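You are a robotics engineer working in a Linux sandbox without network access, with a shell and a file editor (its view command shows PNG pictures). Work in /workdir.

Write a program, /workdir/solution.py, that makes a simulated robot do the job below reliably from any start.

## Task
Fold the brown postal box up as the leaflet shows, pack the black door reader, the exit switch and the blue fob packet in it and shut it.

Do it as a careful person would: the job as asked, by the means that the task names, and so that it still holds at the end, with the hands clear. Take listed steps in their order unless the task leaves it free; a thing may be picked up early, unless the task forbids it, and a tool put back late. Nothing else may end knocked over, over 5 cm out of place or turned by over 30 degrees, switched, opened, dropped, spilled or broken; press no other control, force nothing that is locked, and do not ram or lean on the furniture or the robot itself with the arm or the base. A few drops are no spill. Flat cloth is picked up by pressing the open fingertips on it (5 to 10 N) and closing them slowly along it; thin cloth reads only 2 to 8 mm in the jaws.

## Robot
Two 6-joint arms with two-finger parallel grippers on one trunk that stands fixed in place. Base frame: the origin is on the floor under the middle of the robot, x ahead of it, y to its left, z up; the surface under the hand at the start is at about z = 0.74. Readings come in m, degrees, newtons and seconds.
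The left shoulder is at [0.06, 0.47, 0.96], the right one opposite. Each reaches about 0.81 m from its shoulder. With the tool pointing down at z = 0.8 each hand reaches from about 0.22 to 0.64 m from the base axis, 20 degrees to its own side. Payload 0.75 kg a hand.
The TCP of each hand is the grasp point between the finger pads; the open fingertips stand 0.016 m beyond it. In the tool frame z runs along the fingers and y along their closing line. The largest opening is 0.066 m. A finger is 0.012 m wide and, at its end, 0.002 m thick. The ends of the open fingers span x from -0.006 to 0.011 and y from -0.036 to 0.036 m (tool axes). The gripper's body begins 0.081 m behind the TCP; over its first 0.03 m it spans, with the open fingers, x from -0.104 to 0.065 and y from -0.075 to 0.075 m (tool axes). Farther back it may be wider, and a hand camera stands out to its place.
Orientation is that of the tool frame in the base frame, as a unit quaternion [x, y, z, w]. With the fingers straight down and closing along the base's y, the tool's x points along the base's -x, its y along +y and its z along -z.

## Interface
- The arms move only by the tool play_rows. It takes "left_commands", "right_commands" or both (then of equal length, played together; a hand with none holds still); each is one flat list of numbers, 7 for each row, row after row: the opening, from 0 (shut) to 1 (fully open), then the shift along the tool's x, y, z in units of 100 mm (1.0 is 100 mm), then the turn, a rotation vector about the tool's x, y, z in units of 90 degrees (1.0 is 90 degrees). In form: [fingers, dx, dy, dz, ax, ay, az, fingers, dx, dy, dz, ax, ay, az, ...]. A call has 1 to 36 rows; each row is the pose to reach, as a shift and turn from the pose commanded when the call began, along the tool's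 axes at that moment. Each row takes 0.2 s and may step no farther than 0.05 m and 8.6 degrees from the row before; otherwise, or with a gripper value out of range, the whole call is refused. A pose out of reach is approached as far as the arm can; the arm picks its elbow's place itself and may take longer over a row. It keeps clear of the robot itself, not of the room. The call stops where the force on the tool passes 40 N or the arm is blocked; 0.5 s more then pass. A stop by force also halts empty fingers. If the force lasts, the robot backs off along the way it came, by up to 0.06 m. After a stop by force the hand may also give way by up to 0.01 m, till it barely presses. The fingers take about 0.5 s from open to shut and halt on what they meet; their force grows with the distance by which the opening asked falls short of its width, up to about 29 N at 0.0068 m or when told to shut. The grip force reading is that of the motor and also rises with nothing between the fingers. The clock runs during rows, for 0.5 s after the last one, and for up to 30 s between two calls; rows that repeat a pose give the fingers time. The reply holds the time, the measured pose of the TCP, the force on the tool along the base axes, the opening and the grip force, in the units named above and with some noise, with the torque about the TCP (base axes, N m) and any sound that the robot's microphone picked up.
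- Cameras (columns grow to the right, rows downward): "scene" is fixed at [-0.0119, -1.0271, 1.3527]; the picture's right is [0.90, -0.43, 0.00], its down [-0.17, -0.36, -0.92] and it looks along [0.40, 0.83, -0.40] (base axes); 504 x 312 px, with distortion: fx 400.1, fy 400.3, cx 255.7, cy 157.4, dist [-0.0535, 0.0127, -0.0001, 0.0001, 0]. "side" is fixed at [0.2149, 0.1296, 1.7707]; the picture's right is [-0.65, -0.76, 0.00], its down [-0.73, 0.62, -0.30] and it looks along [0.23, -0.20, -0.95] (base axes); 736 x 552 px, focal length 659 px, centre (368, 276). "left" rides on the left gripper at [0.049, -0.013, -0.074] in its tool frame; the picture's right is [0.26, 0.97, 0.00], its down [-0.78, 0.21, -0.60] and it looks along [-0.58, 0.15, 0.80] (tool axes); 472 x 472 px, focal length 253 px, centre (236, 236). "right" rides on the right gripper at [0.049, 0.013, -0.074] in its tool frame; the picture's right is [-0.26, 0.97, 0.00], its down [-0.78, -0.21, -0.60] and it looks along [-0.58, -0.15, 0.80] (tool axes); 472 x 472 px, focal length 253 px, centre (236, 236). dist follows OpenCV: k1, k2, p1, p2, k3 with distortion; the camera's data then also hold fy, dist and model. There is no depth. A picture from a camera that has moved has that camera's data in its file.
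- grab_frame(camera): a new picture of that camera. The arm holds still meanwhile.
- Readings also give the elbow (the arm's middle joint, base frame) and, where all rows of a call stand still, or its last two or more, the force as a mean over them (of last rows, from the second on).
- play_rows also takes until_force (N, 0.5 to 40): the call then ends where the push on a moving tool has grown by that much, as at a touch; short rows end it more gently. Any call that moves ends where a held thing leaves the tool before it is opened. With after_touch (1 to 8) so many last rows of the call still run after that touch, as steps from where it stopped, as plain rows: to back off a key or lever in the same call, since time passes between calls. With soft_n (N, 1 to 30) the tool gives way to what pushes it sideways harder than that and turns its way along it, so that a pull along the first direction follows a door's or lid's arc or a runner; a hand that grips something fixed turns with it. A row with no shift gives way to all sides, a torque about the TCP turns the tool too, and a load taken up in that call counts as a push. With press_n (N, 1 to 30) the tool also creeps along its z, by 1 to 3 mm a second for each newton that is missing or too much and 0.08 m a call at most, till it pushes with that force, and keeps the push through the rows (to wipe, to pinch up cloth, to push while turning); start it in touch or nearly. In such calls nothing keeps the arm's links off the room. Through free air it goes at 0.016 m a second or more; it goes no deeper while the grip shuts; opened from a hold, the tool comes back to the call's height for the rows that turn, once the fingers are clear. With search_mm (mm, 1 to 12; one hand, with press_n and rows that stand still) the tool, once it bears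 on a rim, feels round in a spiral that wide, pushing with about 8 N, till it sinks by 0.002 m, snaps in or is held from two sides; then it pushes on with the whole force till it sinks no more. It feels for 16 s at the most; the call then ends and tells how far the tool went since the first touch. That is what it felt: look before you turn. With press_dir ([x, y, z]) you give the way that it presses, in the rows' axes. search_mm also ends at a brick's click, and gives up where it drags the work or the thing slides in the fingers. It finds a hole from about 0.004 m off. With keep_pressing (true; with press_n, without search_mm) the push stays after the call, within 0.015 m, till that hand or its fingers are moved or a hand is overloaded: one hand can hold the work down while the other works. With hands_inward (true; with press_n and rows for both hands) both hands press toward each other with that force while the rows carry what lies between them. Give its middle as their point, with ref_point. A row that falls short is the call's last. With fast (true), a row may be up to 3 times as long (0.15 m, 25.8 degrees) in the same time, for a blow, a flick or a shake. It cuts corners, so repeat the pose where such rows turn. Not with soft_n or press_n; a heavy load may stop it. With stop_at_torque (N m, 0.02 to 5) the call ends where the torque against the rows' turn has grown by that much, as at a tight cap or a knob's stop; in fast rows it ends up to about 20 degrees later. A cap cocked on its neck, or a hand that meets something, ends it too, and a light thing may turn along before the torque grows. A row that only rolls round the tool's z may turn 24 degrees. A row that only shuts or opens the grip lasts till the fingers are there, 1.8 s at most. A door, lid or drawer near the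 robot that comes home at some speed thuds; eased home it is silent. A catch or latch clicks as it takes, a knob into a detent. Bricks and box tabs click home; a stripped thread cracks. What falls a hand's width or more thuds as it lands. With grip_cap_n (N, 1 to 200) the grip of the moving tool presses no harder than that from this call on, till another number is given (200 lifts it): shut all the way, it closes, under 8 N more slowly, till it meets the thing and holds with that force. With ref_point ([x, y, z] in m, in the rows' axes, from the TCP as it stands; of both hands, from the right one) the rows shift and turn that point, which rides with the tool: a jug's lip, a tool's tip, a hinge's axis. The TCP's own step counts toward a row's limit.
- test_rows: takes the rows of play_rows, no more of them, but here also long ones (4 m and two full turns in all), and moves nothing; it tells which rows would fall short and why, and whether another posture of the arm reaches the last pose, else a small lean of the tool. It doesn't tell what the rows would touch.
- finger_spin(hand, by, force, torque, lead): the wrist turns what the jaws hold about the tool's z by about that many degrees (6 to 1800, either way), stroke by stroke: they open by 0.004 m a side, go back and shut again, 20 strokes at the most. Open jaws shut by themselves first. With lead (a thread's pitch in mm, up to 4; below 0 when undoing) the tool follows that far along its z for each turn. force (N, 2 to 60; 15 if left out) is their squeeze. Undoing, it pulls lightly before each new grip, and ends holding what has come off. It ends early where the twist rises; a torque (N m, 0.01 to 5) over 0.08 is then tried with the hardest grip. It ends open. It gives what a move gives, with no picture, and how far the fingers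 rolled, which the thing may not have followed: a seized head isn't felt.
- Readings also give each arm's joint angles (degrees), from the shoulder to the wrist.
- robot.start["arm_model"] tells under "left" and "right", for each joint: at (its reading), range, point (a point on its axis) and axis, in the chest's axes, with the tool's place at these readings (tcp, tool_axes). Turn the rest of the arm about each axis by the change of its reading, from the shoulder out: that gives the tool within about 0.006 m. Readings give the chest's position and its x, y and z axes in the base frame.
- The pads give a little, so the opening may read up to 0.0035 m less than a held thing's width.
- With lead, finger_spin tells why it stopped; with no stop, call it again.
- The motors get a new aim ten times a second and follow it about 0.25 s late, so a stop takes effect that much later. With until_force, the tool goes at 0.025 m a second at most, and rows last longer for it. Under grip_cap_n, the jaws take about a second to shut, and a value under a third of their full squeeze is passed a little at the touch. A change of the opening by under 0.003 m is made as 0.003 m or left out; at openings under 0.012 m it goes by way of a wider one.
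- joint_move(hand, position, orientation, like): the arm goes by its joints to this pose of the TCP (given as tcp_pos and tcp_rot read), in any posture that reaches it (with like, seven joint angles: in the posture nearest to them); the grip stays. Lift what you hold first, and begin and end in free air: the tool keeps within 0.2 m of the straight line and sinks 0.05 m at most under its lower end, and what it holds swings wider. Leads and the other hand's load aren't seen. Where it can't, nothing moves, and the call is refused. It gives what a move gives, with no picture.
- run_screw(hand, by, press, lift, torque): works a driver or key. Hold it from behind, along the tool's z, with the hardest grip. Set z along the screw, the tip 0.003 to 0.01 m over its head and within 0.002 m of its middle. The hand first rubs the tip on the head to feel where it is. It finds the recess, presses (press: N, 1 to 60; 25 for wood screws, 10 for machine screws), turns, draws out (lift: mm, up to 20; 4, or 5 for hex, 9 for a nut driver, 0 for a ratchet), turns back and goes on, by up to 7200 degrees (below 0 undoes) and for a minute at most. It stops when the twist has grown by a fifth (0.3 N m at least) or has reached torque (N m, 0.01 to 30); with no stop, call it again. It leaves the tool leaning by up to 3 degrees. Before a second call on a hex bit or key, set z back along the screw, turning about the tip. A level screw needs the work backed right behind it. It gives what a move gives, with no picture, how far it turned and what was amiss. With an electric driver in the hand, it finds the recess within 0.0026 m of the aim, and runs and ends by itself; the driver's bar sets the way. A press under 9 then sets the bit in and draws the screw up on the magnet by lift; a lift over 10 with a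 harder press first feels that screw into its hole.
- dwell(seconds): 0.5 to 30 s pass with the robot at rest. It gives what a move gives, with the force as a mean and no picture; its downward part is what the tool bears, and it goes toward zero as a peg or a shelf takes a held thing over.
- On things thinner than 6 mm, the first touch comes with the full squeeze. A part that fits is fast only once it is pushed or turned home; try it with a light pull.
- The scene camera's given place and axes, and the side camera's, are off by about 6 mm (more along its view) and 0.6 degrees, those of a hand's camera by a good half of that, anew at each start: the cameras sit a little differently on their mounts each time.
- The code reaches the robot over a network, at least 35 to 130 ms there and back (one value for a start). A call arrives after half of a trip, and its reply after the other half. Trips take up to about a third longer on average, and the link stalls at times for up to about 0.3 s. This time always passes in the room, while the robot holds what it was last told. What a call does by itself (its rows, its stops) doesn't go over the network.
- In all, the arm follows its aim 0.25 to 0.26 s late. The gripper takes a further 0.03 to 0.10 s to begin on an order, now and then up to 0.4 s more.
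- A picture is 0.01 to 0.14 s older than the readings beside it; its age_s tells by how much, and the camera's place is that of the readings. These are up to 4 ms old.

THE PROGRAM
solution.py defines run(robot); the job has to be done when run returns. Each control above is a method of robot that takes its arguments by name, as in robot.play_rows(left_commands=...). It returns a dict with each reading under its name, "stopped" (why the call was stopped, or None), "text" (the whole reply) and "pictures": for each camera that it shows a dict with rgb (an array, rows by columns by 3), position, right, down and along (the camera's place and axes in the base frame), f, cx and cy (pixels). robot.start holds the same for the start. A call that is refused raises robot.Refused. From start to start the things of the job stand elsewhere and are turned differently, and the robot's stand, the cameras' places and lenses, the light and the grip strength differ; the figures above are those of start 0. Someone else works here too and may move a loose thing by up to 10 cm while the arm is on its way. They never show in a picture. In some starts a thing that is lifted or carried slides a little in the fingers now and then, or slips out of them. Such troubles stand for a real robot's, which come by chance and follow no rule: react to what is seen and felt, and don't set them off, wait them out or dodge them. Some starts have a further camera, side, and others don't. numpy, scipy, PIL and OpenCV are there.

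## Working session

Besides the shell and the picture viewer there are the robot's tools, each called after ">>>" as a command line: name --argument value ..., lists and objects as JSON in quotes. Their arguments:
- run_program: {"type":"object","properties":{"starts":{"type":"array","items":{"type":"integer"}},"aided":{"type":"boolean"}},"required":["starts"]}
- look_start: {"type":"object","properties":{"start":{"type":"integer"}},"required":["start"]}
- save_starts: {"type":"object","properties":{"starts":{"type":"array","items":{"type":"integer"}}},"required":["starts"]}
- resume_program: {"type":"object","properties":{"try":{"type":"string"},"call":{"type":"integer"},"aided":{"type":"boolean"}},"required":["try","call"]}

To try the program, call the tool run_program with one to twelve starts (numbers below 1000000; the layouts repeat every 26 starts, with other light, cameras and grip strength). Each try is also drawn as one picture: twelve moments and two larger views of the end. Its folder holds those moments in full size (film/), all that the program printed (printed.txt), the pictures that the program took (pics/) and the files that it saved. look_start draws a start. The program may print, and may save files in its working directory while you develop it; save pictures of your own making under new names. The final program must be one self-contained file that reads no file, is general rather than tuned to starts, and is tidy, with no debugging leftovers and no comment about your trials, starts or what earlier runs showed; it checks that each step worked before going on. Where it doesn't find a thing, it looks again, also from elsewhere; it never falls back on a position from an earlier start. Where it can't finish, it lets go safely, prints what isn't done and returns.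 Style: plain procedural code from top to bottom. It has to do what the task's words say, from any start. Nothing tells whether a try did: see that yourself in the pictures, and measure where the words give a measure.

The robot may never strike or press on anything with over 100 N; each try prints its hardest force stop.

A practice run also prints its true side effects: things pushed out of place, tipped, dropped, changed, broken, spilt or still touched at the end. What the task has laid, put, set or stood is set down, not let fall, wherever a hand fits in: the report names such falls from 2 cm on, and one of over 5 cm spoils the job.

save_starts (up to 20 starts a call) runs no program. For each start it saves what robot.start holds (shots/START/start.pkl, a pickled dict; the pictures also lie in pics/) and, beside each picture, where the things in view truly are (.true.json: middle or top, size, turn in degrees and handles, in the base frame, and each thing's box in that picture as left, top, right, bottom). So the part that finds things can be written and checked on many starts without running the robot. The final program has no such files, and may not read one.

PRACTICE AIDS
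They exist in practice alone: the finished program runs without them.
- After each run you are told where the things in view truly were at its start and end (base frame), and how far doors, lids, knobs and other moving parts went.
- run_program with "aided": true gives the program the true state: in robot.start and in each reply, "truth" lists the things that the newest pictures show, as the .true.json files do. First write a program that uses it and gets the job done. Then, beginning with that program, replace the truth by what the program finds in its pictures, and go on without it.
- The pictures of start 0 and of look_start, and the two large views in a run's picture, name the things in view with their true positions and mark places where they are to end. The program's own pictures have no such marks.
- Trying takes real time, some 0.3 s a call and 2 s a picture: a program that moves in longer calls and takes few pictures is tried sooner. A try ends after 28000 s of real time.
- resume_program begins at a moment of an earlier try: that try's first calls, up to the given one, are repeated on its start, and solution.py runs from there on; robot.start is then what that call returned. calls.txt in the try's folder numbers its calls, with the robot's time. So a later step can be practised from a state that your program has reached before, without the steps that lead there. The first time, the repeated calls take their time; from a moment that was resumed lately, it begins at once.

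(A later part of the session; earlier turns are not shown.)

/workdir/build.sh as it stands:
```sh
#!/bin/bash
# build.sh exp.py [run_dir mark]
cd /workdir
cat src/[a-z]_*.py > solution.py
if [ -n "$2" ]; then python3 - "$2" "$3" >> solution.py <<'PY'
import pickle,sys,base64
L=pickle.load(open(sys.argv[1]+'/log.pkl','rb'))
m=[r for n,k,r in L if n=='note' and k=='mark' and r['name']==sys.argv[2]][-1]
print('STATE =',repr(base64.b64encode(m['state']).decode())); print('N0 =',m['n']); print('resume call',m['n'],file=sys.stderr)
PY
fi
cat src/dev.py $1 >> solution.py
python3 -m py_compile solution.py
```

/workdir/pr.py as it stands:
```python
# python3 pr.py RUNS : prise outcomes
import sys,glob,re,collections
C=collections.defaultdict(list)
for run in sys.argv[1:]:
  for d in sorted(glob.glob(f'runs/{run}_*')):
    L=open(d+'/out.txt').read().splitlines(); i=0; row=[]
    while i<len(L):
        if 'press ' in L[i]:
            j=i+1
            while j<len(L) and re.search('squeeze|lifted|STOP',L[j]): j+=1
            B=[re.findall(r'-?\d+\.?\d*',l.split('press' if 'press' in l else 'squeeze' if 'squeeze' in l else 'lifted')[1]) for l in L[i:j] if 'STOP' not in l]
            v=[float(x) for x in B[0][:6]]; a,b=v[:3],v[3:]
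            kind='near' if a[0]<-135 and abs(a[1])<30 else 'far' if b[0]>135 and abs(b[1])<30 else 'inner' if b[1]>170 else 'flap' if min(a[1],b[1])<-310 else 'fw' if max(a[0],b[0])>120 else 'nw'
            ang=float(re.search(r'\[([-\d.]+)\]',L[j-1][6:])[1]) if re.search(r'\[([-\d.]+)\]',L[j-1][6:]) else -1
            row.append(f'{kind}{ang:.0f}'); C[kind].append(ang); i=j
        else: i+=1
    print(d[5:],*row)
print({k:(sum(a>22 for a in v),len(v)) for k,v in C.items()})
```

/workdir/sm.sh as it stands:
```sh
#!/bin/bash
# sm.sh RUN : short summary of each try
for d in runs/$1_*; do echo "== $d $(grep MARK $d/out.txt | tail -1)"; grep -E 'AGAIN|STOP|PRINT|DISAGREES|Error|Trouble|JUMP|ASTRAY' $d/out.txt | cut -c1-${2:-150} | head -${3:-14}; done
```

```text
truly, parts that move: brown postal box right back ear turns from 90 (shut) to 0 (open) degrees: 0 at the start, -54.7 to 153.7 on the way, 89.7 at the end; brown postal box back wall turns from 90 (shut) to 0 (open) degrees: -0 at the start, -0.1 to 90.5 on the way, 87.3 at the end; brown postal box right side turns from 90 (shut) to 0 (open) degrees: 0 at the start, 0 to 153.5 on the way, 89.9 at the end; brown postal box right lid wing turns from 90 (shut) to 0 (open) degrees: 0 at the start, 0 to 162.2 on the way, 90.9 at the end; brown postal box lid turns from 90 (shut) to 0 (open) degrees: 0 at the start, -0.8 to 92.1 on the way, 92.1 at the end; brown postal box left back ear turns from 90 (shut) to 0 (open) degrees: 0 at the start, -74.5 to 150.4 on the way, 89.4 at the end; brown postal box right front ear turns from 90 (shut) to 0 (open) degrees: -0 at the start, -54.8 to 150.6 on the way, 89.6 at the end; brown postal box front wall turns from 90 (shut) to 0 (open) degrees: -0 at the start, -0.1 to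 90.5 on the way, 89.4 at the end

start 181: the program ran to its end; ended at 1056 s after 522 calls; force stops 0; side effects: none; picture: runs/076_start181/film.png
truly, at the start (base frame, m): brown postal box middle [0.4, 0.1, 0.741], turned -180.0 degrees; black door reader middle [0.508, -0.394, 0.757], turned -99.0 degrees; brown postal box inside top [0.4, 0.098, 0.743], turned -180.0 degrees; exit switch middle [0.424, -0.381, 0.757], turned -99.0 degrees; blue fob packet middle [0.342, -0.368, 0.756], turned -99.0 degrees; order board middle [0.419, -0.38, 0.744], turned -99.0 degrees; brown postal box right back ear middle [0.285, -0.006, 0.741], turned to 0.0 degrees (shut 90.0, open 0.0); brown postal box right side middle [0.284, 0.1, 0.741], turned to 0.0 degrees (shut 90.0, open 0.0); brown postal box lid flap middle [0.4, -0.203, 0.741], turned to 0.0 degrees (shut 90.0, open 0.0); brown postal box back wall middle [0.4, -0.006, 0.741], turned to -0.0 degrees (shut 90.0, open 0.0); brown postal box right lid wing middle [0.295, -0.11, 0.741], turned to 0.0 degrees (shut 90.0, open 0.0); brown postal box lid middle [0.4, -0.107, 0.741], turned to 0.0 degrees (shut 90.0, open 0.0); brown postal box right front ear middle [0.284, 0.207, 0.741], turned to -0.0 degrees (shut 90.0, open 0.0); brown postal box front wall middle [0.4, 0.205, 0.741], turned to -0.0 degrees (shut 90.0, open 0.0); brown postal box left back ear middle [0.515, -0.006, 0.741], turned to 0.0 degrees (shut 90.0, open 0.0); brown postal box left side middle [0.516, 0.1, 0.741], turned to 0.0 degrees (shut 90.0, open 0.0)
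truly, at the end (base frame, m): brown postal box middle [0.373, 0.064, 0.741], turned 177.0 degrees; black door reader middle [0.369, 0.018, 0.752], turned 177.0 degrees; brown postal box inside top [0.373, 0.062, 0.743], turned 177.0 degrees; exit switch middle [0.407, 0.084, 0.752], turned -96.0 degrees; blue fob packet middle [0.344, 0.083, 0.751], turned -93.0 degrees; order board middle [0.419, -0.38, 0.744], turned -99.0 degrees; brown postal box wall top middle [0.377, 0.142, 0.79], turned to 90.5 degrees (shut 90.0, open 0.0); brown postal box right front ear middle [0.315, 0.145, 0.766], turned to 89.6 degrees (shut 90.0, open 0.0); brown postal box front wall middle [0.377, 0.146, 0.766], turned to 89.4 degrees (shut 90.0, open 0.0); brown postal box lid flap middle [0.377, 0.134, 0.775], turned to 88.4 degrees (shut 90.0, open 0.0); brown postal box inner wall middle [0.377, 0.139, 0.766], turned to 88.7 degrees (shut 90.0, open 0.0); brown postal box left front ear middle [0.439, 0.139, 0.766], turned to 89.6 degrees (shut 90.0, open 0.0); brown postal box lid middle [0.373, 0.057, 0.792], turned to 90.8 degrees (shut 90.0, open 0.0); brown postal box right lid wing middle [0.286, 0.065, 0.774], turned to 90.8 degrees (shut 90.0, open 0.0); brown postal box right side middle [0.282, 0.068, 0.766], turned to 90.0 degrees (shut 90.0, open 0.0); brown postal box back wall middle [0.369, -0.019, 0.766], turned to 87.2 degrees (shut 90.0, open 0.0)
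truly, parts that move: brown postal box right back ear turns from 90 (shut) to 0 (open) degrees: 0 at the start, -71 to 153.3 on the way, 90 at the end; brown postal box right side turns from 90 (shut) to 0 (open) degrees: 0 at the start, 0 to 158.4 on the way, 90 at the end; brown postal box lid flap turns from 90 (shut) to 0 (open) degrees: 0 at the start, 0 to 124.4 on the way, 88.4 at the end; brown postal box back wall turns from 90 (shut) to 0 (open) degrees: -0 at the start, -0.7 to 90.5 on the way, 87.2 at the end; brown postal box right lid wing turns from 90 (shut) to 0 (open) degrees: 0 at the start, 0 to 161.1 on the way, 90.8 at the end; brown postal box lid turns from 90 (shut) to 0 (open) degrees: 0 at the start, -0.9 to 90.9 on the way, 90.8 at the end; brown postal box right front ear turns from 90 (shut) to 0 (open) degrees: -0 at the start, -71 to 152.9 on the way, 89.6 at the end; brown postal box front wall turns from 90 (shut) to 0 (open) degrees: -0 at the start, -0.7 to 90.6 on the way, 89.4 at the end

start 182: the program ran to its end; ended at 1097 s after 531 calls; force stops 0; side effects: none; picture: runs/076_start182/film.png
truly, at the start (base frame, m): brown postal box middle [0.5, 0.2, 0.741], turned -180.0 degrees; black door reader middle [0.563, -0.262, 0.757], turned -89.0 degrees; brown postal box inside top [0.5, 0.198, 0.743], turned -180.0 degrees; exit switch middle [0.478, -0.264, 0.757], turned -89.0 degrees; blue fob packet middle [0.395, -0.266, 0.756], turned -89.0 degrees; order board middle [0.473, -0.264, 0.744], turned -89.0 degrees; brown postal box lid flap middle [0.5, -0.103, 0.741], turned to 0.0 degrees (shut 90.0, open 0.0); brown postal box right lid wing middle [0.395, -0.01, 0.741], turned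 to 0.0 degrees (shut 90.0, open 0.0); brown postal box lid middle [0.5, -0.007, 0.741], turned to 0.0 degrees (shut 90.0, open 0.0); brown postal box right back ear middle [0.385, 0.094, 0.741], turned to 0.0 degrees (shut 90.0, open 0.0); brown postal box right side middle [0.384, 0.2, 0.741], turned to 0.0 degrees (shut 90.0, open 0.0); brown postal box left lid wing middle [0.605, -0.01, 0.741], turned to 0.0 degrees (shut 90.0, open 0.0); brown postal box back wall middle [0.5, 0.094, 0.741], turned to -0.0 degrees (shut 90.0, open 0.0); brown postal box right front ear middle [0.384, 0.307, 0.741], turned to -0.0 degrees (shut 90.0, open 0.0); brown postal box left back ear middle [0.615, 0.094, 0.741], turned to 0.0 degrees (shut 90.0, open 0.0); brown postal box front wall middle [0.5, 0.305, 0.741], turned to -0.0 degrees (shut 90.0, open 0.0)
truly, at the end (base frame, m): brown postal box middle [0.38, 0.064, 0.741], turned 178.0 degrees; black door reader middle [0.378, 0.018, 0.752], turned 178.0 degrees; brown postal box inside top [0.38, 0.062, 0.743], turned 178.0 degrees; exit switch middle [0.413, 0.084, 0.752], turned -93.0 degrees; blue fob packet middle [0.35, 0.084, 0.751], turned -94.0 degrees; order board middle [0.474, -0.264, 0.744], turned -89.0 degrees; brown postal box wall top middle [0.383, 0.142, 0.79], turned to 90.6 degrees (shut 90.0, open 0.0); brown postal box right front ear middle [0.32, 0.144, 0.766], turned to 89.6 degrees (shut 90.0, open 0.0); brown postal box front wall middle [0.383, 0.145, 0.766], turned to 89.4 degrees (shut 90.0, open 0.0); brown postal box lid flap middle [0.382, 0.134, 0.771], turned to 87.5 degrees (shut 90.0, open 0.0); brown postal box inner wall middle [0.383, 0.138, 0.766], turned to 88.6 degrees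 (shut 90.0, open 0.0); brown postal box left front ear middle [0.445, 0.14, 0.766], turned to 89.6 degrees (shut 90.0, open 0.0); brown postal box lid middle [0.38, 0.056, 0.79], turned to 92.1 degrees (shut 90.0, open 0.0); brown postal box right lid wing middle [0.294, 0.062, 0.772], turned to 91.1 degrees (shut 90.0, open 0.0); brown postal box right side middle [0.289, 0.066, 0.766], turned to 90.0 degrees (shut 90.0, open 0.0); brown postal box back wall middle [0.378, -0.019, 0.766], turned to 87.3 degrees (shut 90.0, open 0.0)
truly, parts that move: brown postal box lid flap turns from 90 (shut) to 0 (open) degrees: 0 at the start, 0 to 128.9 on the way, 87.5 at the end; brown postal box right lid wing turns from 90 (shut) to 0 (open) degrees: 0 at the start, 0 to 162.3 on the way, 91.1 at the end; brown postal box lid turns from 90 (shut) to 0 (open) degrees: 0 at the start, -0.9 to 92.2 on the way, 92.1 at the end; brown postal box right back ear turns from 90 (shut) to 0 (open) degrees: 0 at the start, -71.3 to 151.4 on the way, 89.4 at the end; brown postal box right side turns from 90 (shut) to 0 (open) degrees: 0 at the start, 0 to 158.6 on the way, 90 at the end; brown postal box left lid wing turns from 90 (shut) to 0 (open) degrees: 0 at the start, 0 to 172 on the way, 100.6 at the end; brown postal box back wall turns from 90 (shut) to 0 (open) degrees: -0 at the start, -0.6 to 90.5 on the way, 87.3 at the end; brown postal box right front ear turns from 90 (shut) to 0 (open) degrees: -0 at the start, -71.4 to 152 on the way, 89.6 at the end

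start 183: the program ran to its end; ended at 1151 s after 576 calls; force stops 0; side effects: none; picture: runs/076_start183/film.png
truly, at the start (base frame, m): brown postal box middle [0.35, 0.15, 0.741], turned -180.0 degrees; black door reader middle [0.336, -0.398, 0.757], turned 177.0 degrees; brown postal box inside top [0.35, 0.148, 0.743], turned -180.0 degrees; exit switch middle [0.34, -0.313, 0.757], turned 177.0 degrees; blue fob packet middle [0.344, -0.23, 0.756], turned 177.0 degrees; order board middle [0.34, -0.308, 0.744], turned 177.0 degrees; brown postal box right back ear middle [0.235, 0.044, 0.741], turned to 0.0 degrees (shut 90.0, open 0.0); brown postal box back wall middle [0.35, 0.044, 0.741], turned to -0.0 degrees (shut 90.0, open 0.0); brown postal box right side middle [0.234, 0.15, 0.741], turned to 0.0 degrees (shut 90.0, open 0.0); brown postal box right lid wing middle [0.245, -0.06, 0.741], turned to 0.0 degrees (shut 90.0, open 0.0); brown postal box lid middle [0.35, -0.057, 0.741], turned to 0.0 degrees (shut 90.0, open 0.0); brown postal box lid flap middle [0.35, -0.153, 0.741], turned to 0.0 degrees (shut 90.0, open 0.0); brown postal box left back ear middle [0.465, 0.044, 0.741], turned to 0.0 degrees (shut 90.0, open 0.0); brown postal box right front ear middle [0.234, 0.257, 0.741], turned to -0.0 degrees (shut 90.0, open 0.0); brown postal box front wall middle [0.35, 0.255, 0.741], turned to -0.0 degrees (shut 90.0, open 0.0); brown postal box left side middle [0.466, 0.15, 0.741], turned to 0.0 degrees (shut 90.0, open 0.0)
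truly, at the end (base frame, m): brown postal box middle [0.385, 0.066, 0.741], turned 178.0 degrees; black door reader middle [0.383, 0.022, 0.752], turned 179.0 degrees; brown postal box inside top [0.385, 0.065, 0.743], turned 178.0 degrees; exit switch middle [0.419, 0.093, 0.752], turned -94.0 degrees; blue fob packet middle [0.355, 0.087, 0.751], turned -93.0 degrees; order board middle [0.34, -0.308, 0.744], turned 177.0 degrees; brown postal box wall top middle [0.387, 0.145, 0.79], turned to 88.1 degrees (shut 90.0, open 0.0); brown postal box right front ear middle [0.325, 0.147, 0.766], turned to 89.6 degrees (shut 90.0, open 0.0); brown postal box front wall middle [0.387, 0.148, 0.766], turned to 89.4 degrees (shut 90.0, open 0.0); brown postal box inner wall middle [0.387, 0.141, 0.766], turned to 91.0 degrees (shut 90.0, open 0.0); brown postal box lid flap middle [0.387, 0.137, 0.769], turned to 86.9 degrees (shut 90.0, open 0.0); brown postal box left front ear middle [0.45, 0.143, 0.766], turned to 89.6 degrees (shut 90.0, open 0.0); brown postal box lid middle [0.385, 0.059, 0.789], turned to 92.7 degrees (shut 90.0, open 0.0); brown postal box right lid wing middle [0.298, 0.065, 0.771], turned to 90.9 degrees (shut 90.0, open 0.0); brown postal box right side middle [0.293, 0.069, 0.766], turned to 89.9 degrees (shut 90.0, open 0.0); brown postal box back wall middle [0.382, -0.016, 0.766], turned to 87.4 degrees (shut 90.0, open 0.0)
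truly, parts that move: brown postal box right back ear turns from 90 (shut) to 0 (open) degrees: 0 at the start, -68 to 154.5 on the way, 90.5 at the end; brown postal box back wall turns from 90 (shut) to 0 (open) degrees: -0 at the start, -0.4 to 90.5 on the way, 87.4 at the end; brown postal box right side turns from 90 (shut) to 0 (open) degrees: 0 at the start, 0 to 157.5 on the way, 89.9 at the end; brown postal box right lid wing turns from 90 (shut) to 0 (open) degrees: 0 at the start, 0 to 162.8 on the way, 90.9 at the end; brown postal box lid turns from 90 (shut) to 0 (open) degrees: 0 at the start, -0.8 to 92.7 on the way, 92.7 at the end; brown postal box lid flap turns from 90 (shut) to 0 (open) degrees: 0 at the start, 0 to 122 on the way, 86.9 at the end; brown postal box left back ear turns from 90 (shut) to 0 (open) degrees: 0 at the start, -73.1 to 154.1 on the way, 89.4 at the end; brown postal box right front ear turns from 90 (shut) to 0 (open) degrees: -0 at the start, -68.1 to 150 on the way, 89.6 at the end

start 184: the program ran to its end; ended at 1166 s after 566 calls; force stops 0; side effects: none; picture: runs/076_start184/film.png
truly, at the start (base frame, m): brown postal box middle [0.4, 0.2, 0.741], turned -180.0 degrees; black door reader middle [0.482, -0.244, 0.757], turned -73.0 degrees; brown postal box inside top [0.4, 0.198, 0.743], turned -180.0 degrees; exit switch middle [0.401, -0.269, 0.757], turned -73.0 degrees; blue fob packet middle [0.322, -0.293, 0.756], turned -73.0 degrees; brown postal box right back ear middle [0.285, 0.094, 0.741], turned to 0.0 degrees (shut 90.0, open 0.0); order board middle [0.396, -0.27, 0.744], turned -73.0 degrees; brown postal box back wall middle [0.4, 0.094, 0.741], turned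 to -0.0 degrees (shut 90.0, open 0.0); brown postal box lid flap middle [0.4, -0.103, 0.741], turned to 0.0 degrees (shut 90.0, open 0.0); brown postal box right side middle [0.284, 0.2, 0.741], turned to 0.0 degrees (shut 90.0, open 0.0); brown postal box right lid wing middle [0.295, -0.01, 0.741], turned to 0.0 degrees (shut 90.0, open 0.0); brown postal box lid middle [0.4, -0.007, 0.741], turned to 0.0 degrees (shut 90.0, open 0.0); brown postal box left back ear middle [0.515, 0.094, 0.741], turned to 0.0 degrees (shut 90.0, open 0.0); brown postal box left side middle [0.516, 0.2, 0.741], turned to 0.0 degrees (shut 90.0, open 0.0); brown postal box right front ear middle [0.284, 0.307, 0.741], turned to -0.0 degrees (shut 90.0, open 0.0); brown postal box front wall middle [0.4, 0.305, 0.741], turned to -0.0 degrees (shut 90.0, open 0.0)
truly, at the end (base frame, m): brown postal box middle [0.373, 0.069, 0.741], turned -180.0 degrees; black door reader middle [0.375, 0.022, 0.752], turned -179.0 degrees; exit switch middle [0.406, 0.094, 0.752], turned -90.0 degrees; blue fob packet middle [0.343, 0.088, 0.751], turned -91.0 degrees; order board middle [0.396, -0.27, 0.744], turned -73.0 degrees; brown postal box wall top middle [0.373, 0.147, 0.79], turned to 88.8 degrees (shut 90.0, open 0.0); brown postal box right front ear middle [0.311, 0.147, 0.766], turned to 89.6 degrees (shut 90.0, open 0.0); brown postal box front wall middle [0.373, 0.151, 0.766], turned to 89.4 degrees (shut 90.0, open 0.0); brown postal box lid flap middle [0.373, 0.139, 0.771], turned to 87.4 degrees (shut 90.0, open 0.0); brown postal box inner wall middle [0.373, 0.144, 0.766], turned to 90.4 degrees (shut 90.0, open 0.0); brown postal box left front ear middle [0.435, 0.147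, 0.766], turned to 89.6 degrees (shut 90.0, open 0.0); brown postal box lid middle [0.373, 0.062, 0.79], turned to 92.1 degrees (shut 90.0, open 0.0); brown postal box right lid wing middle [0.286, 0.065, 0.772], turned to 91.2 degrees (shut 90.0, open 0.0); brown postal box right side middle [0.282, 0.069, 0.766], turned to 90.0 degrees (shut 90.0, open 0.0); brown postal box back wall middle [0.373, -0.014, 0.766], turned to 87.3 degrees (shut 90.0, open 0.0); brown postal box right back ear middle [0.309, -0.01, 0.765], turned to 89.4 degrees (shut 90.0, open 0.0)
truly, parts that move: brown postal box right back ear turns from 90 (shut) to 0 (open) degrees: 0 at the start, -68.7 to 154.4 on the way, 89.4 at the end; brown postal box back wall turns from 90 (shut) to 0 (open) degrees: -0 at the start, -0.8 to 90.5 on the way, 87.3 at the end; brown postal box lid flap turns from 90 (shut) to 0 (open) degrees: 0 at the start, 0 to 128.5 on the way, 87.4 at the end; brown postal box right side turns from 90 (shut) to 0 (open) degrees: 0 at the start, 0 to 157.7 on the way, 90 at the end; brown postal box right lid wing turns from 90 (shut) to 0 (open) degrees: 0 at the start, 0 to 161.8 on the way, 91.2 at the end; brown postal box lid turns from 90 (shut) to 0 (open) degrees: 0 at the start, -0.9 to 92.1 on the way, 92.1 at the end; brown postal box left back ear turns from 90 (shut) to 0 (open) degrees: 0 at the start, -75.1 to 149.3 on the way, 89.4 at the end; brown postal box left side turns from 90 (shut) to 0 (open) degrees: 0 at the start, 0 to 159.8 on the way, 90 at the end

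start 185: the program ran to its end; ended at 126 s after 78 calls; force stops 0; side effects: none; picture: runs/076_start185/film.png
truly, at the start (base frame, m): brown postal box middle [0.45, 0.05, 0.741], turned -180.0 degrees; black door reader middle [0.522, -0.401, 0.757], turned -90.0 degrees; brown postal box inside top [0.45, 0.048, 0.743], turned -180.0 degrees; exit switch middle [0.437, -0.401, 0.757], turned -90.0 degrees; blue fob packet middle [0.354, -0.4, 0.756], turned -90.0 degrees; brown postal box right side middle [0.334, 0.05, 0.741], turned to 0.0 degrees (shut 90.0, open 0.0); order board middle [0.432, -0.401, 0.744], turned -90.0 degrees; brown postal box right back ear middle [0.335, -0.056, 0.741], turned to 0.0 degrees (shut 90.0, open 0.0); brown postal box right front ear middle [0.334, 0.157, 0.741], turned to -0.0 degrees (shut 90.0, open 0.0); brown postal box back wall middle [0.45, -0.056, 0.741], turned to -0.0 degrees (shut 90.0, open 0.0); brown postal box front wall middle [0.45, 0.155, 0.741], turned to -0.0 degrees (shut 90.0, open 0.0); brown postal box wall top middle [0.45, 0.183, 0.741], turned to -0.0 degrees (shut 90.0, open 0.0); brown postal box lid flap middle [0.45, -0.253, 0.741], turned to 0.0 degrees (shut 90.0, open 0.0); brown postal box inner wall middle [0.45, 0.21, 0.741], turned to 0.0 degrees (shut 90.0, open 0.0); brown postal box right lid wing middle [0.345, -0.16, 0.741], turned to 0.0 degrees (shut 90.0, open 0.0); brown postal box left side middle [0.566, 0.05, 0.741], turned to 0.0 degrees (shut 90.0, open 0.0)
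truly, at the end (base frame, m): brown postal box middle [0.45, 0.05, 0.741], turned -180.0 degrees; black door reader middle [0.522, -0.401, 0.757], turned -90.0 degrees; brown postal box inside top [0.45, 0.048, 0.743], turned -180.0 degrees; exit switch middle [0.437, -0.401, 0.757], turned -90.0 degrees; blue fob packet middle [0.354, -0.4, 0.756], turned -90.0 degrees; order board middle [0.432, -0.401, 0.744], turned -90.0 degrees; brown postal box lid flap middle [0.45, -0.253, 0.741], turned to 0.0 degrees (shut 90.0, open 0.0); brown postal box right lid wing middle [0.345, -0.16, 0.741], turned to 0.0 degrees (shut 90.0, open 0.0); brown postal box inner wall middle [0.45, 0.21, 0.741], turned to 0.0 degrees (shut 90.0, open 0.0); brown postal box right front ear middle [0.334, 0.157, 0.741], turned to -0.0 degrees (shut 90.0, open 0.0); brown postal box lid middle [0.45, -0.157, 0.741], turned to 0.0 degrees (shut 90.0, open 0.0); brown postal box wall top middle [0.45, 0.183, 0.741], turned to -0.0 degrees (shut 90.0, open 0.0); brown postal box front wall middle [0.45, 0.155, 0.741], turned to -0.0 degrees (shut 90.0, open 0.0); brown postal box right back ear middle [0.335, -0.056, 0.741], turned to 0.0 degrees (shut 90.0, open 0.0); brown postal box left lid wing middle [0.555, -0.16, 0.741], turned to 0.0 degrees (shut 90.0, open 0.0); brown postal box back wall middle [0.45, -0.056, 0.741], turned to -0.0 degrees (shut 90.0, open 0.0)
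truly, parts that move: brown postal box right side turns from 90 (shut) to 0 (open) degrees: 0 at the start, 0 to 0 on the way, 0 at the end; brown postal box right back ear turns from 90 (shut) to 0 (open) degrees: 0 at the start, 0 to 0 on the way, 0 at the end; brown postal box right front ear turns from 90 (shut) to 0 (open) degrees: -0 at the start, -0 to -0 on the way, -0 at the end; brown postal box back wall turns from 90 (shut) to 0 (open) degrees: -0 at the start, -0 to -0 on the way, -0 at the end; brown postal box front wall turns from 90 (shut) to 0 (open) degrees: -0 at the start, -0 to -0 on the way, -0 at the end; brown postal box wall top turns from 90 (shut) to 0 (open) degrees: -0 at the start, -0 to -0 on the way, -0 at the end; brown postal box lid flap turns from 90 (shut) to 0 (open) degrees: 0 at the start, 0 to 0 on the way, 0 at the end; brown postal box inner wall turns from 90 (shut) to 0 (open) degrees: 0 at the start, 0 to 0 on the way, 0 at the end

start 186: the program ran to its end; ended at 1244 s after 599 calls; force stops 1, the hardest at 42 N; side effects: none; picture: runs/076_start186/film.png
truly, at the start (base frame, m): brown postal box middle [0.35, 0.1, 0.741], turned -180.0 degrees; black door reader middle [0.435, -0.419, 0.757], turned -109.0 degrees; brown postal box inside top [0.35, 0.098, 0.743], turned -180.0 degrees; exit switch middle [0.355, -0.392, 0.757], turned -109.0 degrees; blue fob packet middle [0.276, -0.365, 0.756], turned -109.0 degrees; brown postal box right back ear middle [0.235, -0.006, 0.741], turned to 0.0 degrees (shut 90.0, open 0.0); brown postal box back wall middle [0.35, -0.006, 0.741], turned to -0.0 degrees (shut 90.0, open 0.0); brown postal box right lid wing middle [0.245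, -0.11, 0.741], turned to 0.0 degrees (shut 90.0, open 0.0); brown postal box lid middle [0.35, -0.107, 0.741], turned to 0.0 degrees (shut 90.0, open 0.0); order board middle [0.35, -0.39, 0.744], turned -109.0 degrees; brown postal box right side middle [0.234, 0.1, 0.741], turned to 0.0 degrees (shut 90.0, open 0.0); brown postal box left back ear middle [0.465, -0.006, 0.741], turned to 0.0 degrees (shut 90.0, open 0.0); brown postal box left lid wing middle [0.455, -0.11, 0.741], turned to 0.0 degrees (shut 90.0, open 0.0); brown postal box lid flap middle [0.35, -0.203, 0.741], turned to 0.0 degrees (shut 90.0, open 0.0); brown postal box left side middle [0.466, 0.1, 0.741], turned to 0.0 degrees (shut 90.0, open 0.0); brown postal box right front ear middle [0.234, 0.207, 0.741], turned to -0.0 degrees (shut 90.0, open 0.0)
truly, at the end (base frame, m): brown postal box middle [0.402, 0.08, 0.741], turned -170.0 degrees; black door reader middle [0.409, 0.036, 0.752], turned -169.0 degrees; brown postal box inside top [0.403, 0.078, 0.743], turned -170.0 degrees; exit switch middle [0.43, 0.11, 0.752], turned -81.0 degrees; blue fob packet middle [0.369, 0.093, 0.751], turned -81.0 degrees; order board middle [0.35, -0.39, 0.744], turned -109.0 degrees; brown postal box wall top middle [0.389, 0.157, 0.789], turned to 92.6 degrees (shut 90.0, open 0.0); brown postal box front wall middle [0.388, 0.16, 0.766], turned to 89.4 degrees (shut 90.0, open 0.0); brown postal box inner wall middle [0.39, 0.153, 0.766], turned to 86.6 degrees (shut 90.0, open 0.0); brown postal box lid flap middle [0.39, 0.149, 0.769], turned to 86.7 degrees (shut 90.0, open 0.0); brown postal box left front ear middle [0.45, 0.167, 0.765], turned to 89.6 degrees (shut 90.0, open 0.0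); brown postal box lid middle [0.404, 0.072, 0.789], turned to 92.9 degrees (shut 90.0, open 0.0); brown postal box right lid wing middle [0.317, 0.06, 0.771], turned to 89.8 degrees (shut 90.0, open 0.0); brown postal box right side middle [0.312, 0.064, 0.766], turned to 90.3 degrees (shut 90.0, open 0.0); brown postal box left lid wing middle [0.489, 0.09, 0.771], turned to 89.3 degrees (shut 90.0, open 0.0); brown postal box left side middle [0.492, 0.095, 0.766], turned to 90.2 degrees (shut 90.0, open 0.0)
truly, parts that move: brown postal box right back ear turns from 90 (shut) to 0 (open) degrees: 0 at the start, -69.8 to 154.2 on the way, 89.4 at the end; brown postal box back wall turns from 90 (shut) to 0 (open) degrees: -0 at the start, -1 to 90.5 on the way, 87.3 at the end; brown postal box right lid wing turns from 90 (shut) to 0 (open) degrees: 0 at the start, 0 to 161.6 on the way, 89.8 at the end; brown postal box lid turns from 90 (shut) to 0 (open) degrees: 0 at the start, -0.9 to 92.9 on the way, 92.9 at the end; brown postal box right side turns from 90 (shut) to 0 (open) degrees: 0 at the start, 0 to 158.1 on the way, 90.3 at the end; brown postal box left back ear turns from 90 (shut) to 0 (open) degrees: 0 at the start, -72.5 to 152.5 on the way, 89.4 at the end; brown postal box left lid wing turns from 90 (shut) to 0 (open) degrees: 0 at the start, 0 to 155 on the way, 89.3 at the end; brown postal box lid flap turns from 90 (shut) to 0 (open) degrees: 0 at the start, 0 to 124.7 on the way, 86.7 at the end

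start 187: the program ran to its end; ended at 1137 s after 583 calls; force stops 0; side effects: none; picture: runs/076_start187/film.png
truly, at the start (base frame, m): brown postal box middle [0.35, 0.15, 0.741], turned -180.0 degrees; black door reader middle [0.241, -0.305, 0.757], turned 81.0 degrees; brown postal box inside top [0.35, 0.148, 0.743], turned -180.0 degrees; exit switch middle [0.325, -0.318, 0.757], turned 81.0 degrees; blue fob packet middle [0.407, -0.33, 0.756], turned 81.0 degrees; order board middle [0.33, -0.318, 0.744], turned 81.0 degrees; brown postal box right back ear middle [0.235, 0.044, 0.741], turned to 0.0 degrees (shut 90.0, open 0.0); brown postal box back wall middle [0.35, 0.044, 0.741], turned to -0.0 degrees (shut 90.0, open 0.0); brown postal box right side middle [0.234, 0.15, 0.741], turned to 0.0 degrees (shut 90.0, open 0.0); brown postal box right lid wing middle [0.245, -0.06, 0.741], turned to 0.0 degrees (shut 90.0, open 0.0); brown postal box lid middle [0.35, -0.057, 0.741], turned to 0.0 degrees (shut 90.0, open 0.0); brown postal box lid flap middle [0.35, -0.153, 0.741], turned to 0.0 degrees (shut 90.0, open 0.0); brown postal box left back ear middle [0.465, 0.044, 0.741], turned to 0.0 degrees (shut 90.0, open 0.0); brown postal box left lid wing middle [0.455, -0.06, 0.741], turned to 0.0 degrees (shut 90.0, open 0.0); brown postal box left side middle [0.466, 0.15, 0.741], turned to 0.0 degrees (shut 90.0, open 0.0); brown postal box front wall middle [0.35, 0.255, 0.741], turned to -0.0 degrees (shut 90.0, open 0.0)
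truly, at the end (base frame, m): brown postal box middle [0.382, 0.064, 0.741], turned 178.0 degrees; black door reader middle [0.376, 0.018, 0.752], turned -1.0 degrees; exit switch middle [0.415, 0.085, 0.752], turned 86.0 degrees; blue fob packet middle [0.351, 0.082, 0.751], turned 87.0 degrees; order board middle [0.33, -0.318, 0.744], turned 81.0 degrees; brown postal box wall top middle [0.384, 0.143, 0.789], turned to 91.1 degrees (shut 90.0, open 0.0); brown postal box front wall middle [0.384, 0.146, 0.766], turned to 89.4 degrees (shut 90.0, open 0.0); brown postal box lid flap middle [0.384, 0.135, 0.774], turned to 88.3 degrees (shut 90.0, open 0.0); brown postal box inner wall middle [0.384, 0.139, 0.766], turned to 88.0 degrees (shut 90.0, open 0.0); brown postal box left front ear middle [0.446, 0.141, 0.766], turned to 89.6 degrees (shut 90.0, open 0.0); brown postal box lid middle [0.381, 0.057, 0.792], turned to 91.0 degrees (shut 90.0, open 0.0); brown postal box right lid wing middle [0.295, 0.064, 0.773], turned to 90.5 degrees (shut 90.0, open 0.0); brown postal box right side middle [0.29, 0.067, 0.766], turned to 90.0 degrees (shut 90.0, open 0.0); brown postal box back wall middle [0.379, -0.018, 0.766], turned to 87.2 degrees (shut 90.0, open 0.0); brown postal box right back ear middle [0.315, -0.012, 0.765], turned to 89.4 degrees (shut 90.0, open 0.0); brown postal box left lid wing middle [0.467, 0.058, 0.773], turned to 94.2 degrees (shut 90.0, open 0.0)
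truly, parts that move: brown postal box right back ear turns from 90 (shut) to 0 (open) degrees: 0 at the start, -66.7 to 152.7 on the way, 89.4 at the end; brown postal box back wall turns from 90 (shut) to 0 (open) degrees: -0 at the start, -0.6 to 90.5 on the way, 87.2 at the end; brown postal box right side turns from 90 (shut) to 0 (open) degrees: 0 at the start, 0 to 157.1 on the way, 90 at the end; brown postal box right lid wing turns from 90 (shut) to 0 (open) degrees: 0 at the start, 0 to 161.5 on the way, 90.5 at the end; brown postal box lid turns from 90 (shut) to 0 (open) degrees: 0 at the start, -1 to 91 on the way, 91 at the end; brown postal box lid flap turns from 90 (shut) to 0 (open) degrees: 0 at the start, 0 to 128.1 on the way, 88.3 at the end; brown postal box left back ear turns from 90 (shut) to 0 (open) degrees: 0 at the start, -74.4 to 151.1 on the way, 89.4 at the end; brown postal box left lid wing turns from 90 (shut) to 0 (open) degrees: 0 at the start, 0 to 162.2 on the way, 94.2 at the end

start 188: the program ran to its end; ended at 1074 s after 521 calls; force stops 0; side effects: none; picture: runs/076_start188/film.png
truly, at the start (base frame, m): brown postal box middle [0.45, 0.1, 0.741], turned -180.0 degrees; black door reader middle [0.522, -0.362, 0.757], turned -91.0 degrees; brown postal box inside top [0.45, 0.098, 0.743], turned -180.0 degrees; exit switch middle [0.437, -0.36, 0.757], turned -91.0 degrees; blue fob packet middle [0.354, -0.359, 0.756], turned -91.0 degrees; order board middle [0.432, -0.36, 0.744], turned -91.0 degrees; brown postal box right back ear middle [0.335, -0.006, 0.741], turned to 0.0 degrees (shut 90.0, open 0.0); brown postal box right side middle [0.334, 0.1, 0.741], turned to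 0.0 degrees (shut 90.0, open 0.0); brown postal box lid flap middle [0.45, -0.203, 0.741], turned to 0.0 degrees (shut 90.0, open 0.0); brown postal box right lid wing middle [0.345, -0.11, 0.741], turned to 0.0 degrees (shut 90.0, open 0.0); brown postal box back wall middle [0.45, -0.006, 0.741], turned to -0.0 degrees (shut 90.0, open 0.0); brown postal box right front ear middle [0.334, 0.207, 0.741], turned to -0.0 degrees (shut 90.0, open 0.0); brown postal box lid middle [0.45, -0.107, 0.741], turned to 0.0 degrees (shut 90.0, open 0.0); brown postal box front wall middle [0.45, 0.205, 0.741], turned to -0.0 degrees (shut 90.0, open 0.0); brown postal box left lid wing middle [0.555, -0.11, 0.741], turned to 0.0 degrees (shut 90.0, open 0.0); brown postal box wall top middle [0.45, 0.233, 0.741], turned to -0.0 degrees (shut 90.0, open 0.0)
truly, at the end (base frame, m): brown postal box middle [0.378, 0.065, 0.741], turned 177.0 degrees; black door reader middle [0.377, 0.018, 0.752], turned 177.0 degrees; brown postal box inside top [0.377, 0.064, 0.743], turned 177.0 degrees; exit switch middle [0.411, 0.088, 0.752], turned -93.0 degrees; blue fob packet middle [0.352, 0.091, 0.751], turned -94.0 degrees; order board middle [0.432, -0.36, 0.744], turned -91.0 degrees; brown postal box wall top middle [0.381, 0.144, 0.79], turned to 90.1 degrees (shut 90.0, open 0.0); brown postal box right front ear middle [0.319, 0.147, 0.765], turned to 89.6 degrees (shut 90.0, open 0.0); brown postal box front wall middle [0.381, 0.147, 0.766], turned to 89.4 degrees (shut 90.0, open 0.0); brown postal box lid flap middle [0.381, 0.135, 0.777], turned to 88.9 degrees (shut 90.0, open 0.0); brown postal box inner wall middle [0.381, 0.14, 0.766], turned to 89.1 degrees (shut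 90.0, open 0.0); brown postal box left front ear middle [0.443, 0.141, 0.766], turned to 89.6 degrees (shut 90.0, open 0.0); brown postal box lid middle [0.377, 0.058, 0.793], turned to 90.1 degrees (shut 90.0, open 0.0); brown postal box right lid wing middle [0.291, 0.066, 0.775], turned to 90.2 degrees (shut 90.0, open 0.0); brown postal box right side middle [0.286, 0.07, 0.766], turned to 90.4 degrees (shut 90.0, open 0.0); brown postal box back wall middle [0.374, -0.017, 0.766], turned to 87.1 degrees (shut 90.0, open 0.0)
truly, parts that move: brown postal box right back ear turns from 90 (shut) to 0 (open) degrees: 0 at the start, -65.8 to 152.8 on the way, 90 at the end; brown postal box right side turns from 90 (shut) to 0 (open) degrees: 0 at the start, 0 to 156.8 on the way, 90.4 at the end; brown postal box lid flap turns from 90 (shut) to 0 (open) degrees: 0 at the start, 0 to 126.7 on the way, 88.9 at the end; brown postal box right lid wing turns from 90 (shut) to 0 (open) degrees: 0 at the start, 0 to 161.3 on the way, 90.2 at the end; brown postal box back wall turns from 90 (shut) to 0 (open) degrees: -0 at the start, -0.1 to 90.5 on the way, 87.1 at the end; brown postal box right front ear turns from 90 (shut) to 0 (open) degrees: -0 at the start, -65.8 to 151.4 on the way, 89.6 at the end; brown postal box lid turns from 90 (shut) to 0 (open) degrees: 0 at the start, -0.7 to 90.3 on the way, 90.1 at the end; brown postal box front wall turns from 90 (shut) to 0 (open) degrees: -0 at the start, -0.2 to 90.5 on the way, 89.4 at the end

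start 189: the program ran to its end; ended at 1134 s after 551 calls; force stops 0; side effects: none; picture: runs/076_start189/film.png
truly, at the start (base frame, m): brown postal box middle [0.35, 0.1, 0.741], turned -180.0 degrees; black door reader middle [0.453, -0.353, 0.757], turned -92.0 degrees; brown postal box inside top [0.35, 0.098, 0.743], turned -180.0 degrees; exit switch middle [0.368, -0.351, 0.757], turned -92.0 degrees; blue fob packet middle [0.285, -0.348, 0.756], turned -92.0 degrees; order board middle [0.363, -0.351, 0.744], turned -92.0 degrees; brown postal box back wall middle [0.35, -0.006, 0.741], turned to -0.0 degrees (shut 90.0, open 0.0); brown postal box lid middle [0.35, -0.107, 0.741], turned to 0.0 degrees (shut 90.0, open 0.0); brown postal box left back ear middle [0.465, -0.006, 0.741], turned to 0.0 degrees (shut 90.0, open 0.0); brown postal box right back ear middle [0.235, -0.006, 0.741], turned to 0.0 degrees (shut 90.0, open 0.0); brown postal box left side middle [0.466, 0.1, 0.741], turned to 0.0 degrees (shut 90.0, open 0.0); brown postal box lid flap middle [0.35, -0.203, 0.741], turned to 0.0 degrees (shut 90.0, open 0.0); brown postal box left lid wing middle [0.455, -0.11, 0.741], turned to 0.0 degrees (shut 90.0, open 0.0); brown postal box right side middle [0.234, 0.1, 0.741], turned to 0.0 degrees (shut 90.0, open 0.0); brown postal box right lid wing middle [0.245, -0.11, 0.741], turned to 0.0 degrees (shut 90.0, open 0.0); brown postal box front wall middle [0.35, 0.205, 0.741], turned to -0.0 degrees (shut 90.0, open 0.0)
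truly, at the end (base frame, m): brown postal box middle [0.374, 0.052, 0.741], turned 179.0 degrees; black door reader middle [0.373, 0.009, 0.752], turned 178.0 degrees; brown postal box inside top [0.374, 0.05, 0.743], turned 179.0 degrees; exit switch middle [0.407, 0.079, 0.752], turned -91.0 degrees; blue fob packet middle [0.345, 0.068, 0.751], turned -91.0 degrees; order board middle [0.363, -0.35, 0.744], turned -92.0 degrees; brown postal box wall top middle [0.375, 0.13, 0.79], turned to 90.4 degrees (shut 90.0, open 0.0); brown postal box right front ear middle [0.313, 0.131, 0.766], turned to 89.6 degrees (shut 90.0, open 0.0); brown postal box front wall middle [0.375, 0.134, 0.766], turned to 89.4 degrees (shut 90.0, open 0.0); brown postal box inner wall middle [0.375, 0.127, 0.766], turned to 88.7 degrees (shut 90.0, open 0.0); brown postal box lid flap middle [0.375, 0.122, 0.77], turned to 87.1 degrees (shut 90.0, open 0.0); brown postal box left front ear middle [0.438, 0.129, 0.766], turned to 89.6 degrees (shut 90.0, open 0.0); brown postal box lid middle [0.374, 0.045, 0.79], turned to 92.5 degrees (shut 90.0, open 0.0); brown postal box right lid wing middle [0.287, 0.049, 0.771], turned to 90.6 degrees (shut 90.0, open 0.0); brown postal box right side middle [0.283, 0.053, 0.766], turned to 90.0 degrees (shut 90.0, open 0.0); brown postal box back wall middle [0.373, -0.031, 0.766], turned to 87.4 degrees (shut 90.0, open 0.0)
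truly, parts that move: brown postal box back wall turns from 90 (shut) to 0 (open) degrees: -0 at the start, -0.2 to 90.5 on the way, 87.4 at the end; brown postal box lid turns from 90 (shut) to 0 (open) degrees: 0 at the start, -0.7 to 92.5 on the way, 92.5 at the end; brown postal box left back ear turns from 90 (shut) to 0 (open) degrees: 0 at the start, -73.8 to 150.2 on the way, 89.4 at the end; brown postal box right back ear turns from 90 (shut) to 0 (open) degrees: 0 at the start, -68.1 to 152.4 on the way, 89.5 at the end; brown postal box left side turns from 90 (shut) to 0 (open) degrees: 0 at the start, 0 to 159.4 on the way, 90 at the end; brown postal box lid flap turns from 90 (shut) to 0 (open) degrees: 0 at the start, 0 to 128.7 on the way, 87.1 at the end; brown postal box left lid wing turns from 90 (shut) to 0 (open) degrees: 0 at the start, 0 to 164 on the way, 97.1 at the end; brown postal box right side turns from 90 (shut) to 0 (open) degrees: 0 at the start, 0 to 157.5 on the way, 90 at the end
```

```bash
cd /workdir; ./sm.sh 076 130 8; python3 pr.py 076 | tail -13; cut -c1-150 runs/076_start185/out.txt | head -12; ls runs/076_start185/pics | head -8
```

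```text
== runs/076_start172 [537] MARK s10 t=1102
[450] JUMP exit switch [ 419. -336.  757.] [ 361. -349.  757.] 84.0 0
== runs/076_start175 [530] MARK s10 t=1097
== runs/076_start180 [606] MARK s10 t=1239
[513] JUMP exit switch [ 341. -422.  757.] [ 395. -424.  757.] -88.0 0
[514] JUMP exit switch [ 395. -424.  757.] [ 433. -426.  757.] -87.0 0
== runs/076_start181 [522] MARK s10 t=1056
== runs/076_start182 [531] MARK s10 t=1096
== runs/076_start183 [576] MARK s10 t=1151
== runs/076_start184 [566] MARK s10 t=1166
[438] AGAIN pack the door reader
== runs/076_start185 
[18] AGAIN lay the blank out
[36] AGAIN lay the blank out
[54] AGAIN lay the blank out
[72] AGAIN lay the blank out
    else: let_go(); raise Trouble(name)
<run_path>.Trouble: lay the blank out
== runs/076_start186 [599] MARK s10 t=1243
[541] STOP stopped in row 1 (left hand): the force on the tool passed its limit at 42 N (the readings are from after the 
[550] AGAIN shut the box
[560] JUMP door reader [382.  20. 752.] [406.  32. 752.] -171.0 0
[584] AGAIN shut the box
== runs/076_start187 [583] MARK s10 t=1137
[446] AGAIN pack the door reader
== runs/076_start188 [521] MARK s10 t=1073
== runs/076_start189 [551] MARK s10 t=1133
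076_start172 near36 far35 inner46 fw35 nw37 flap35
076_start175 near35 far35 inner41 fw35 nw33 flap34
076_start180 near0 near35 far35 inner39 fw34 nw1 nw37 flap0 flap35
076_start181 near35 far35 inner46 fw35 nw37 flap34
076_start182 near36 far32 inner39 fw35 nw37 flap35
076_start183 near0 near35 far34 inner42 fw35 nw37 flap34
076_start184 near35 far35 inner45 fw36 nw36 flap34
076_start185
076_start186 near0 near36 far35 inner39 fw35 nw35 flap35
076_start187 near35 far34 inner40 fw35 nw36 flap35
076_start188 near34 far35 inner41 fw36 nw36 flap35
076_start189 near35 far34 inner42 fw32 nw0 nw36 flap35
{'near': (11, 14), 'far': (11, 11), 'inner': (11, 11), 'fw': (11, 11), 'nw': (11, 13), 'flap': (11, 12)}
[18] cal 82/249/0.1 82/96/0.3 82/301/1.7 74/101/0.5 [445.7  51.6   0. ] off [-4.3  1.7  0. ]
[18] AGAIN lay the blank out
[36] cal 82/276/0.1 82/99/0.4 82/301/1.6 76/98/0.4 [446.4  52.2  -0. ] off [-3.6  2.4 -0. ]
[36] AGAIN lay the blank out
[54] cal 82/278/0.1 82/97/0.3 82/308/1.7 76/99/0.5 [446.7  52.2   0. ] off [-3.3  2.4  0. ]
[54] AGAIN lay the blank out
[72] cal 82/266/0.1 82/98/0.4 82/296/1.7 78/100/0.5 [446.7  52.3  -0. ] off [-3.3  2.4 -0. ]
[72] AGAIN lay the blank out
[78] Traceback (most recent call last):
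  File "solution.py", line 1547, in run
    main(L)
    ~~~~^^^
000_left.json
000_left.png
000_right.json
000_right.png
000_scene.json
000_scene.png
000_side.json
000_side.png
```

```bash
cd /workdir && ls && wc -l src/*.py && cat go.sh && cat final.py
```

```text
__pycache__
aid.py
all.py
an1.py
an2.py
an3.py
an4.py
an5.py
an6.py
an7.py
an8.py
base.py
build.sh
cal.py
clear.py
clear2.py
cr.py
cv.py
dev.py
drag.py
dry.py
e1.py
e10.py
e11.py
e12.py
e13.py
e14.py
e15.py
e16.py
e17.py
e18.py
e19.py
e2.py
e20.py
e21.py
e22.py
e23.py
e24.py
e25.py
e26.py
e27.py
e28.py
e29.py
e3.py
e30.py
e31.py
e32.py
e33.py
e4.py
e5.py
e6.py
e7.py
e8.py
e9.py
ed.py
eg.py
en.sh
ep.py
ev.py
final.py
fit0.py
go.sh
goods.pkl
kin0.py
layouts.pkl
lib.py
mkx.py
mv0.py
old
pics
pr.py
roll2.py
runs
shots
sm.sh
solution.py
span.py
src
srch.py
st.py
start0
tf.py
tr.py
tx.py
vis.py
vw.py
x1.py
x2.py
x3.py
   82 src/a_base.py
   49 src/b_arm.py
  159 src/c_move.py
  145 src/d_see.py
  110 src/dev.py
   49 src/e_box.py
  158 src/f_find.py
  428 src/g_moves.py
  361 src/h_steps.py
   10 src/i_run.py
 1551 total
#!/bin/bash
# go.sh exp.py [run mark]
./build.sh $1 $2 $3; date
# builds the clean solution.py from src/
import glob,re,ast
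s=''.join(open(f).read() for f in sorted(glob.glob('/workdir/src/[a-z]_*.py')))
s=''.join(l for l in s.splitlines(True) if not re.match(r'\s*(rp\(|rp_cal\(|rp_packed\(|mark\(|job\.quality)',l))
ast.parse(s); open('/workdir/solution.py','w').write(s); print(len(s.splitlines()),'lines')
```

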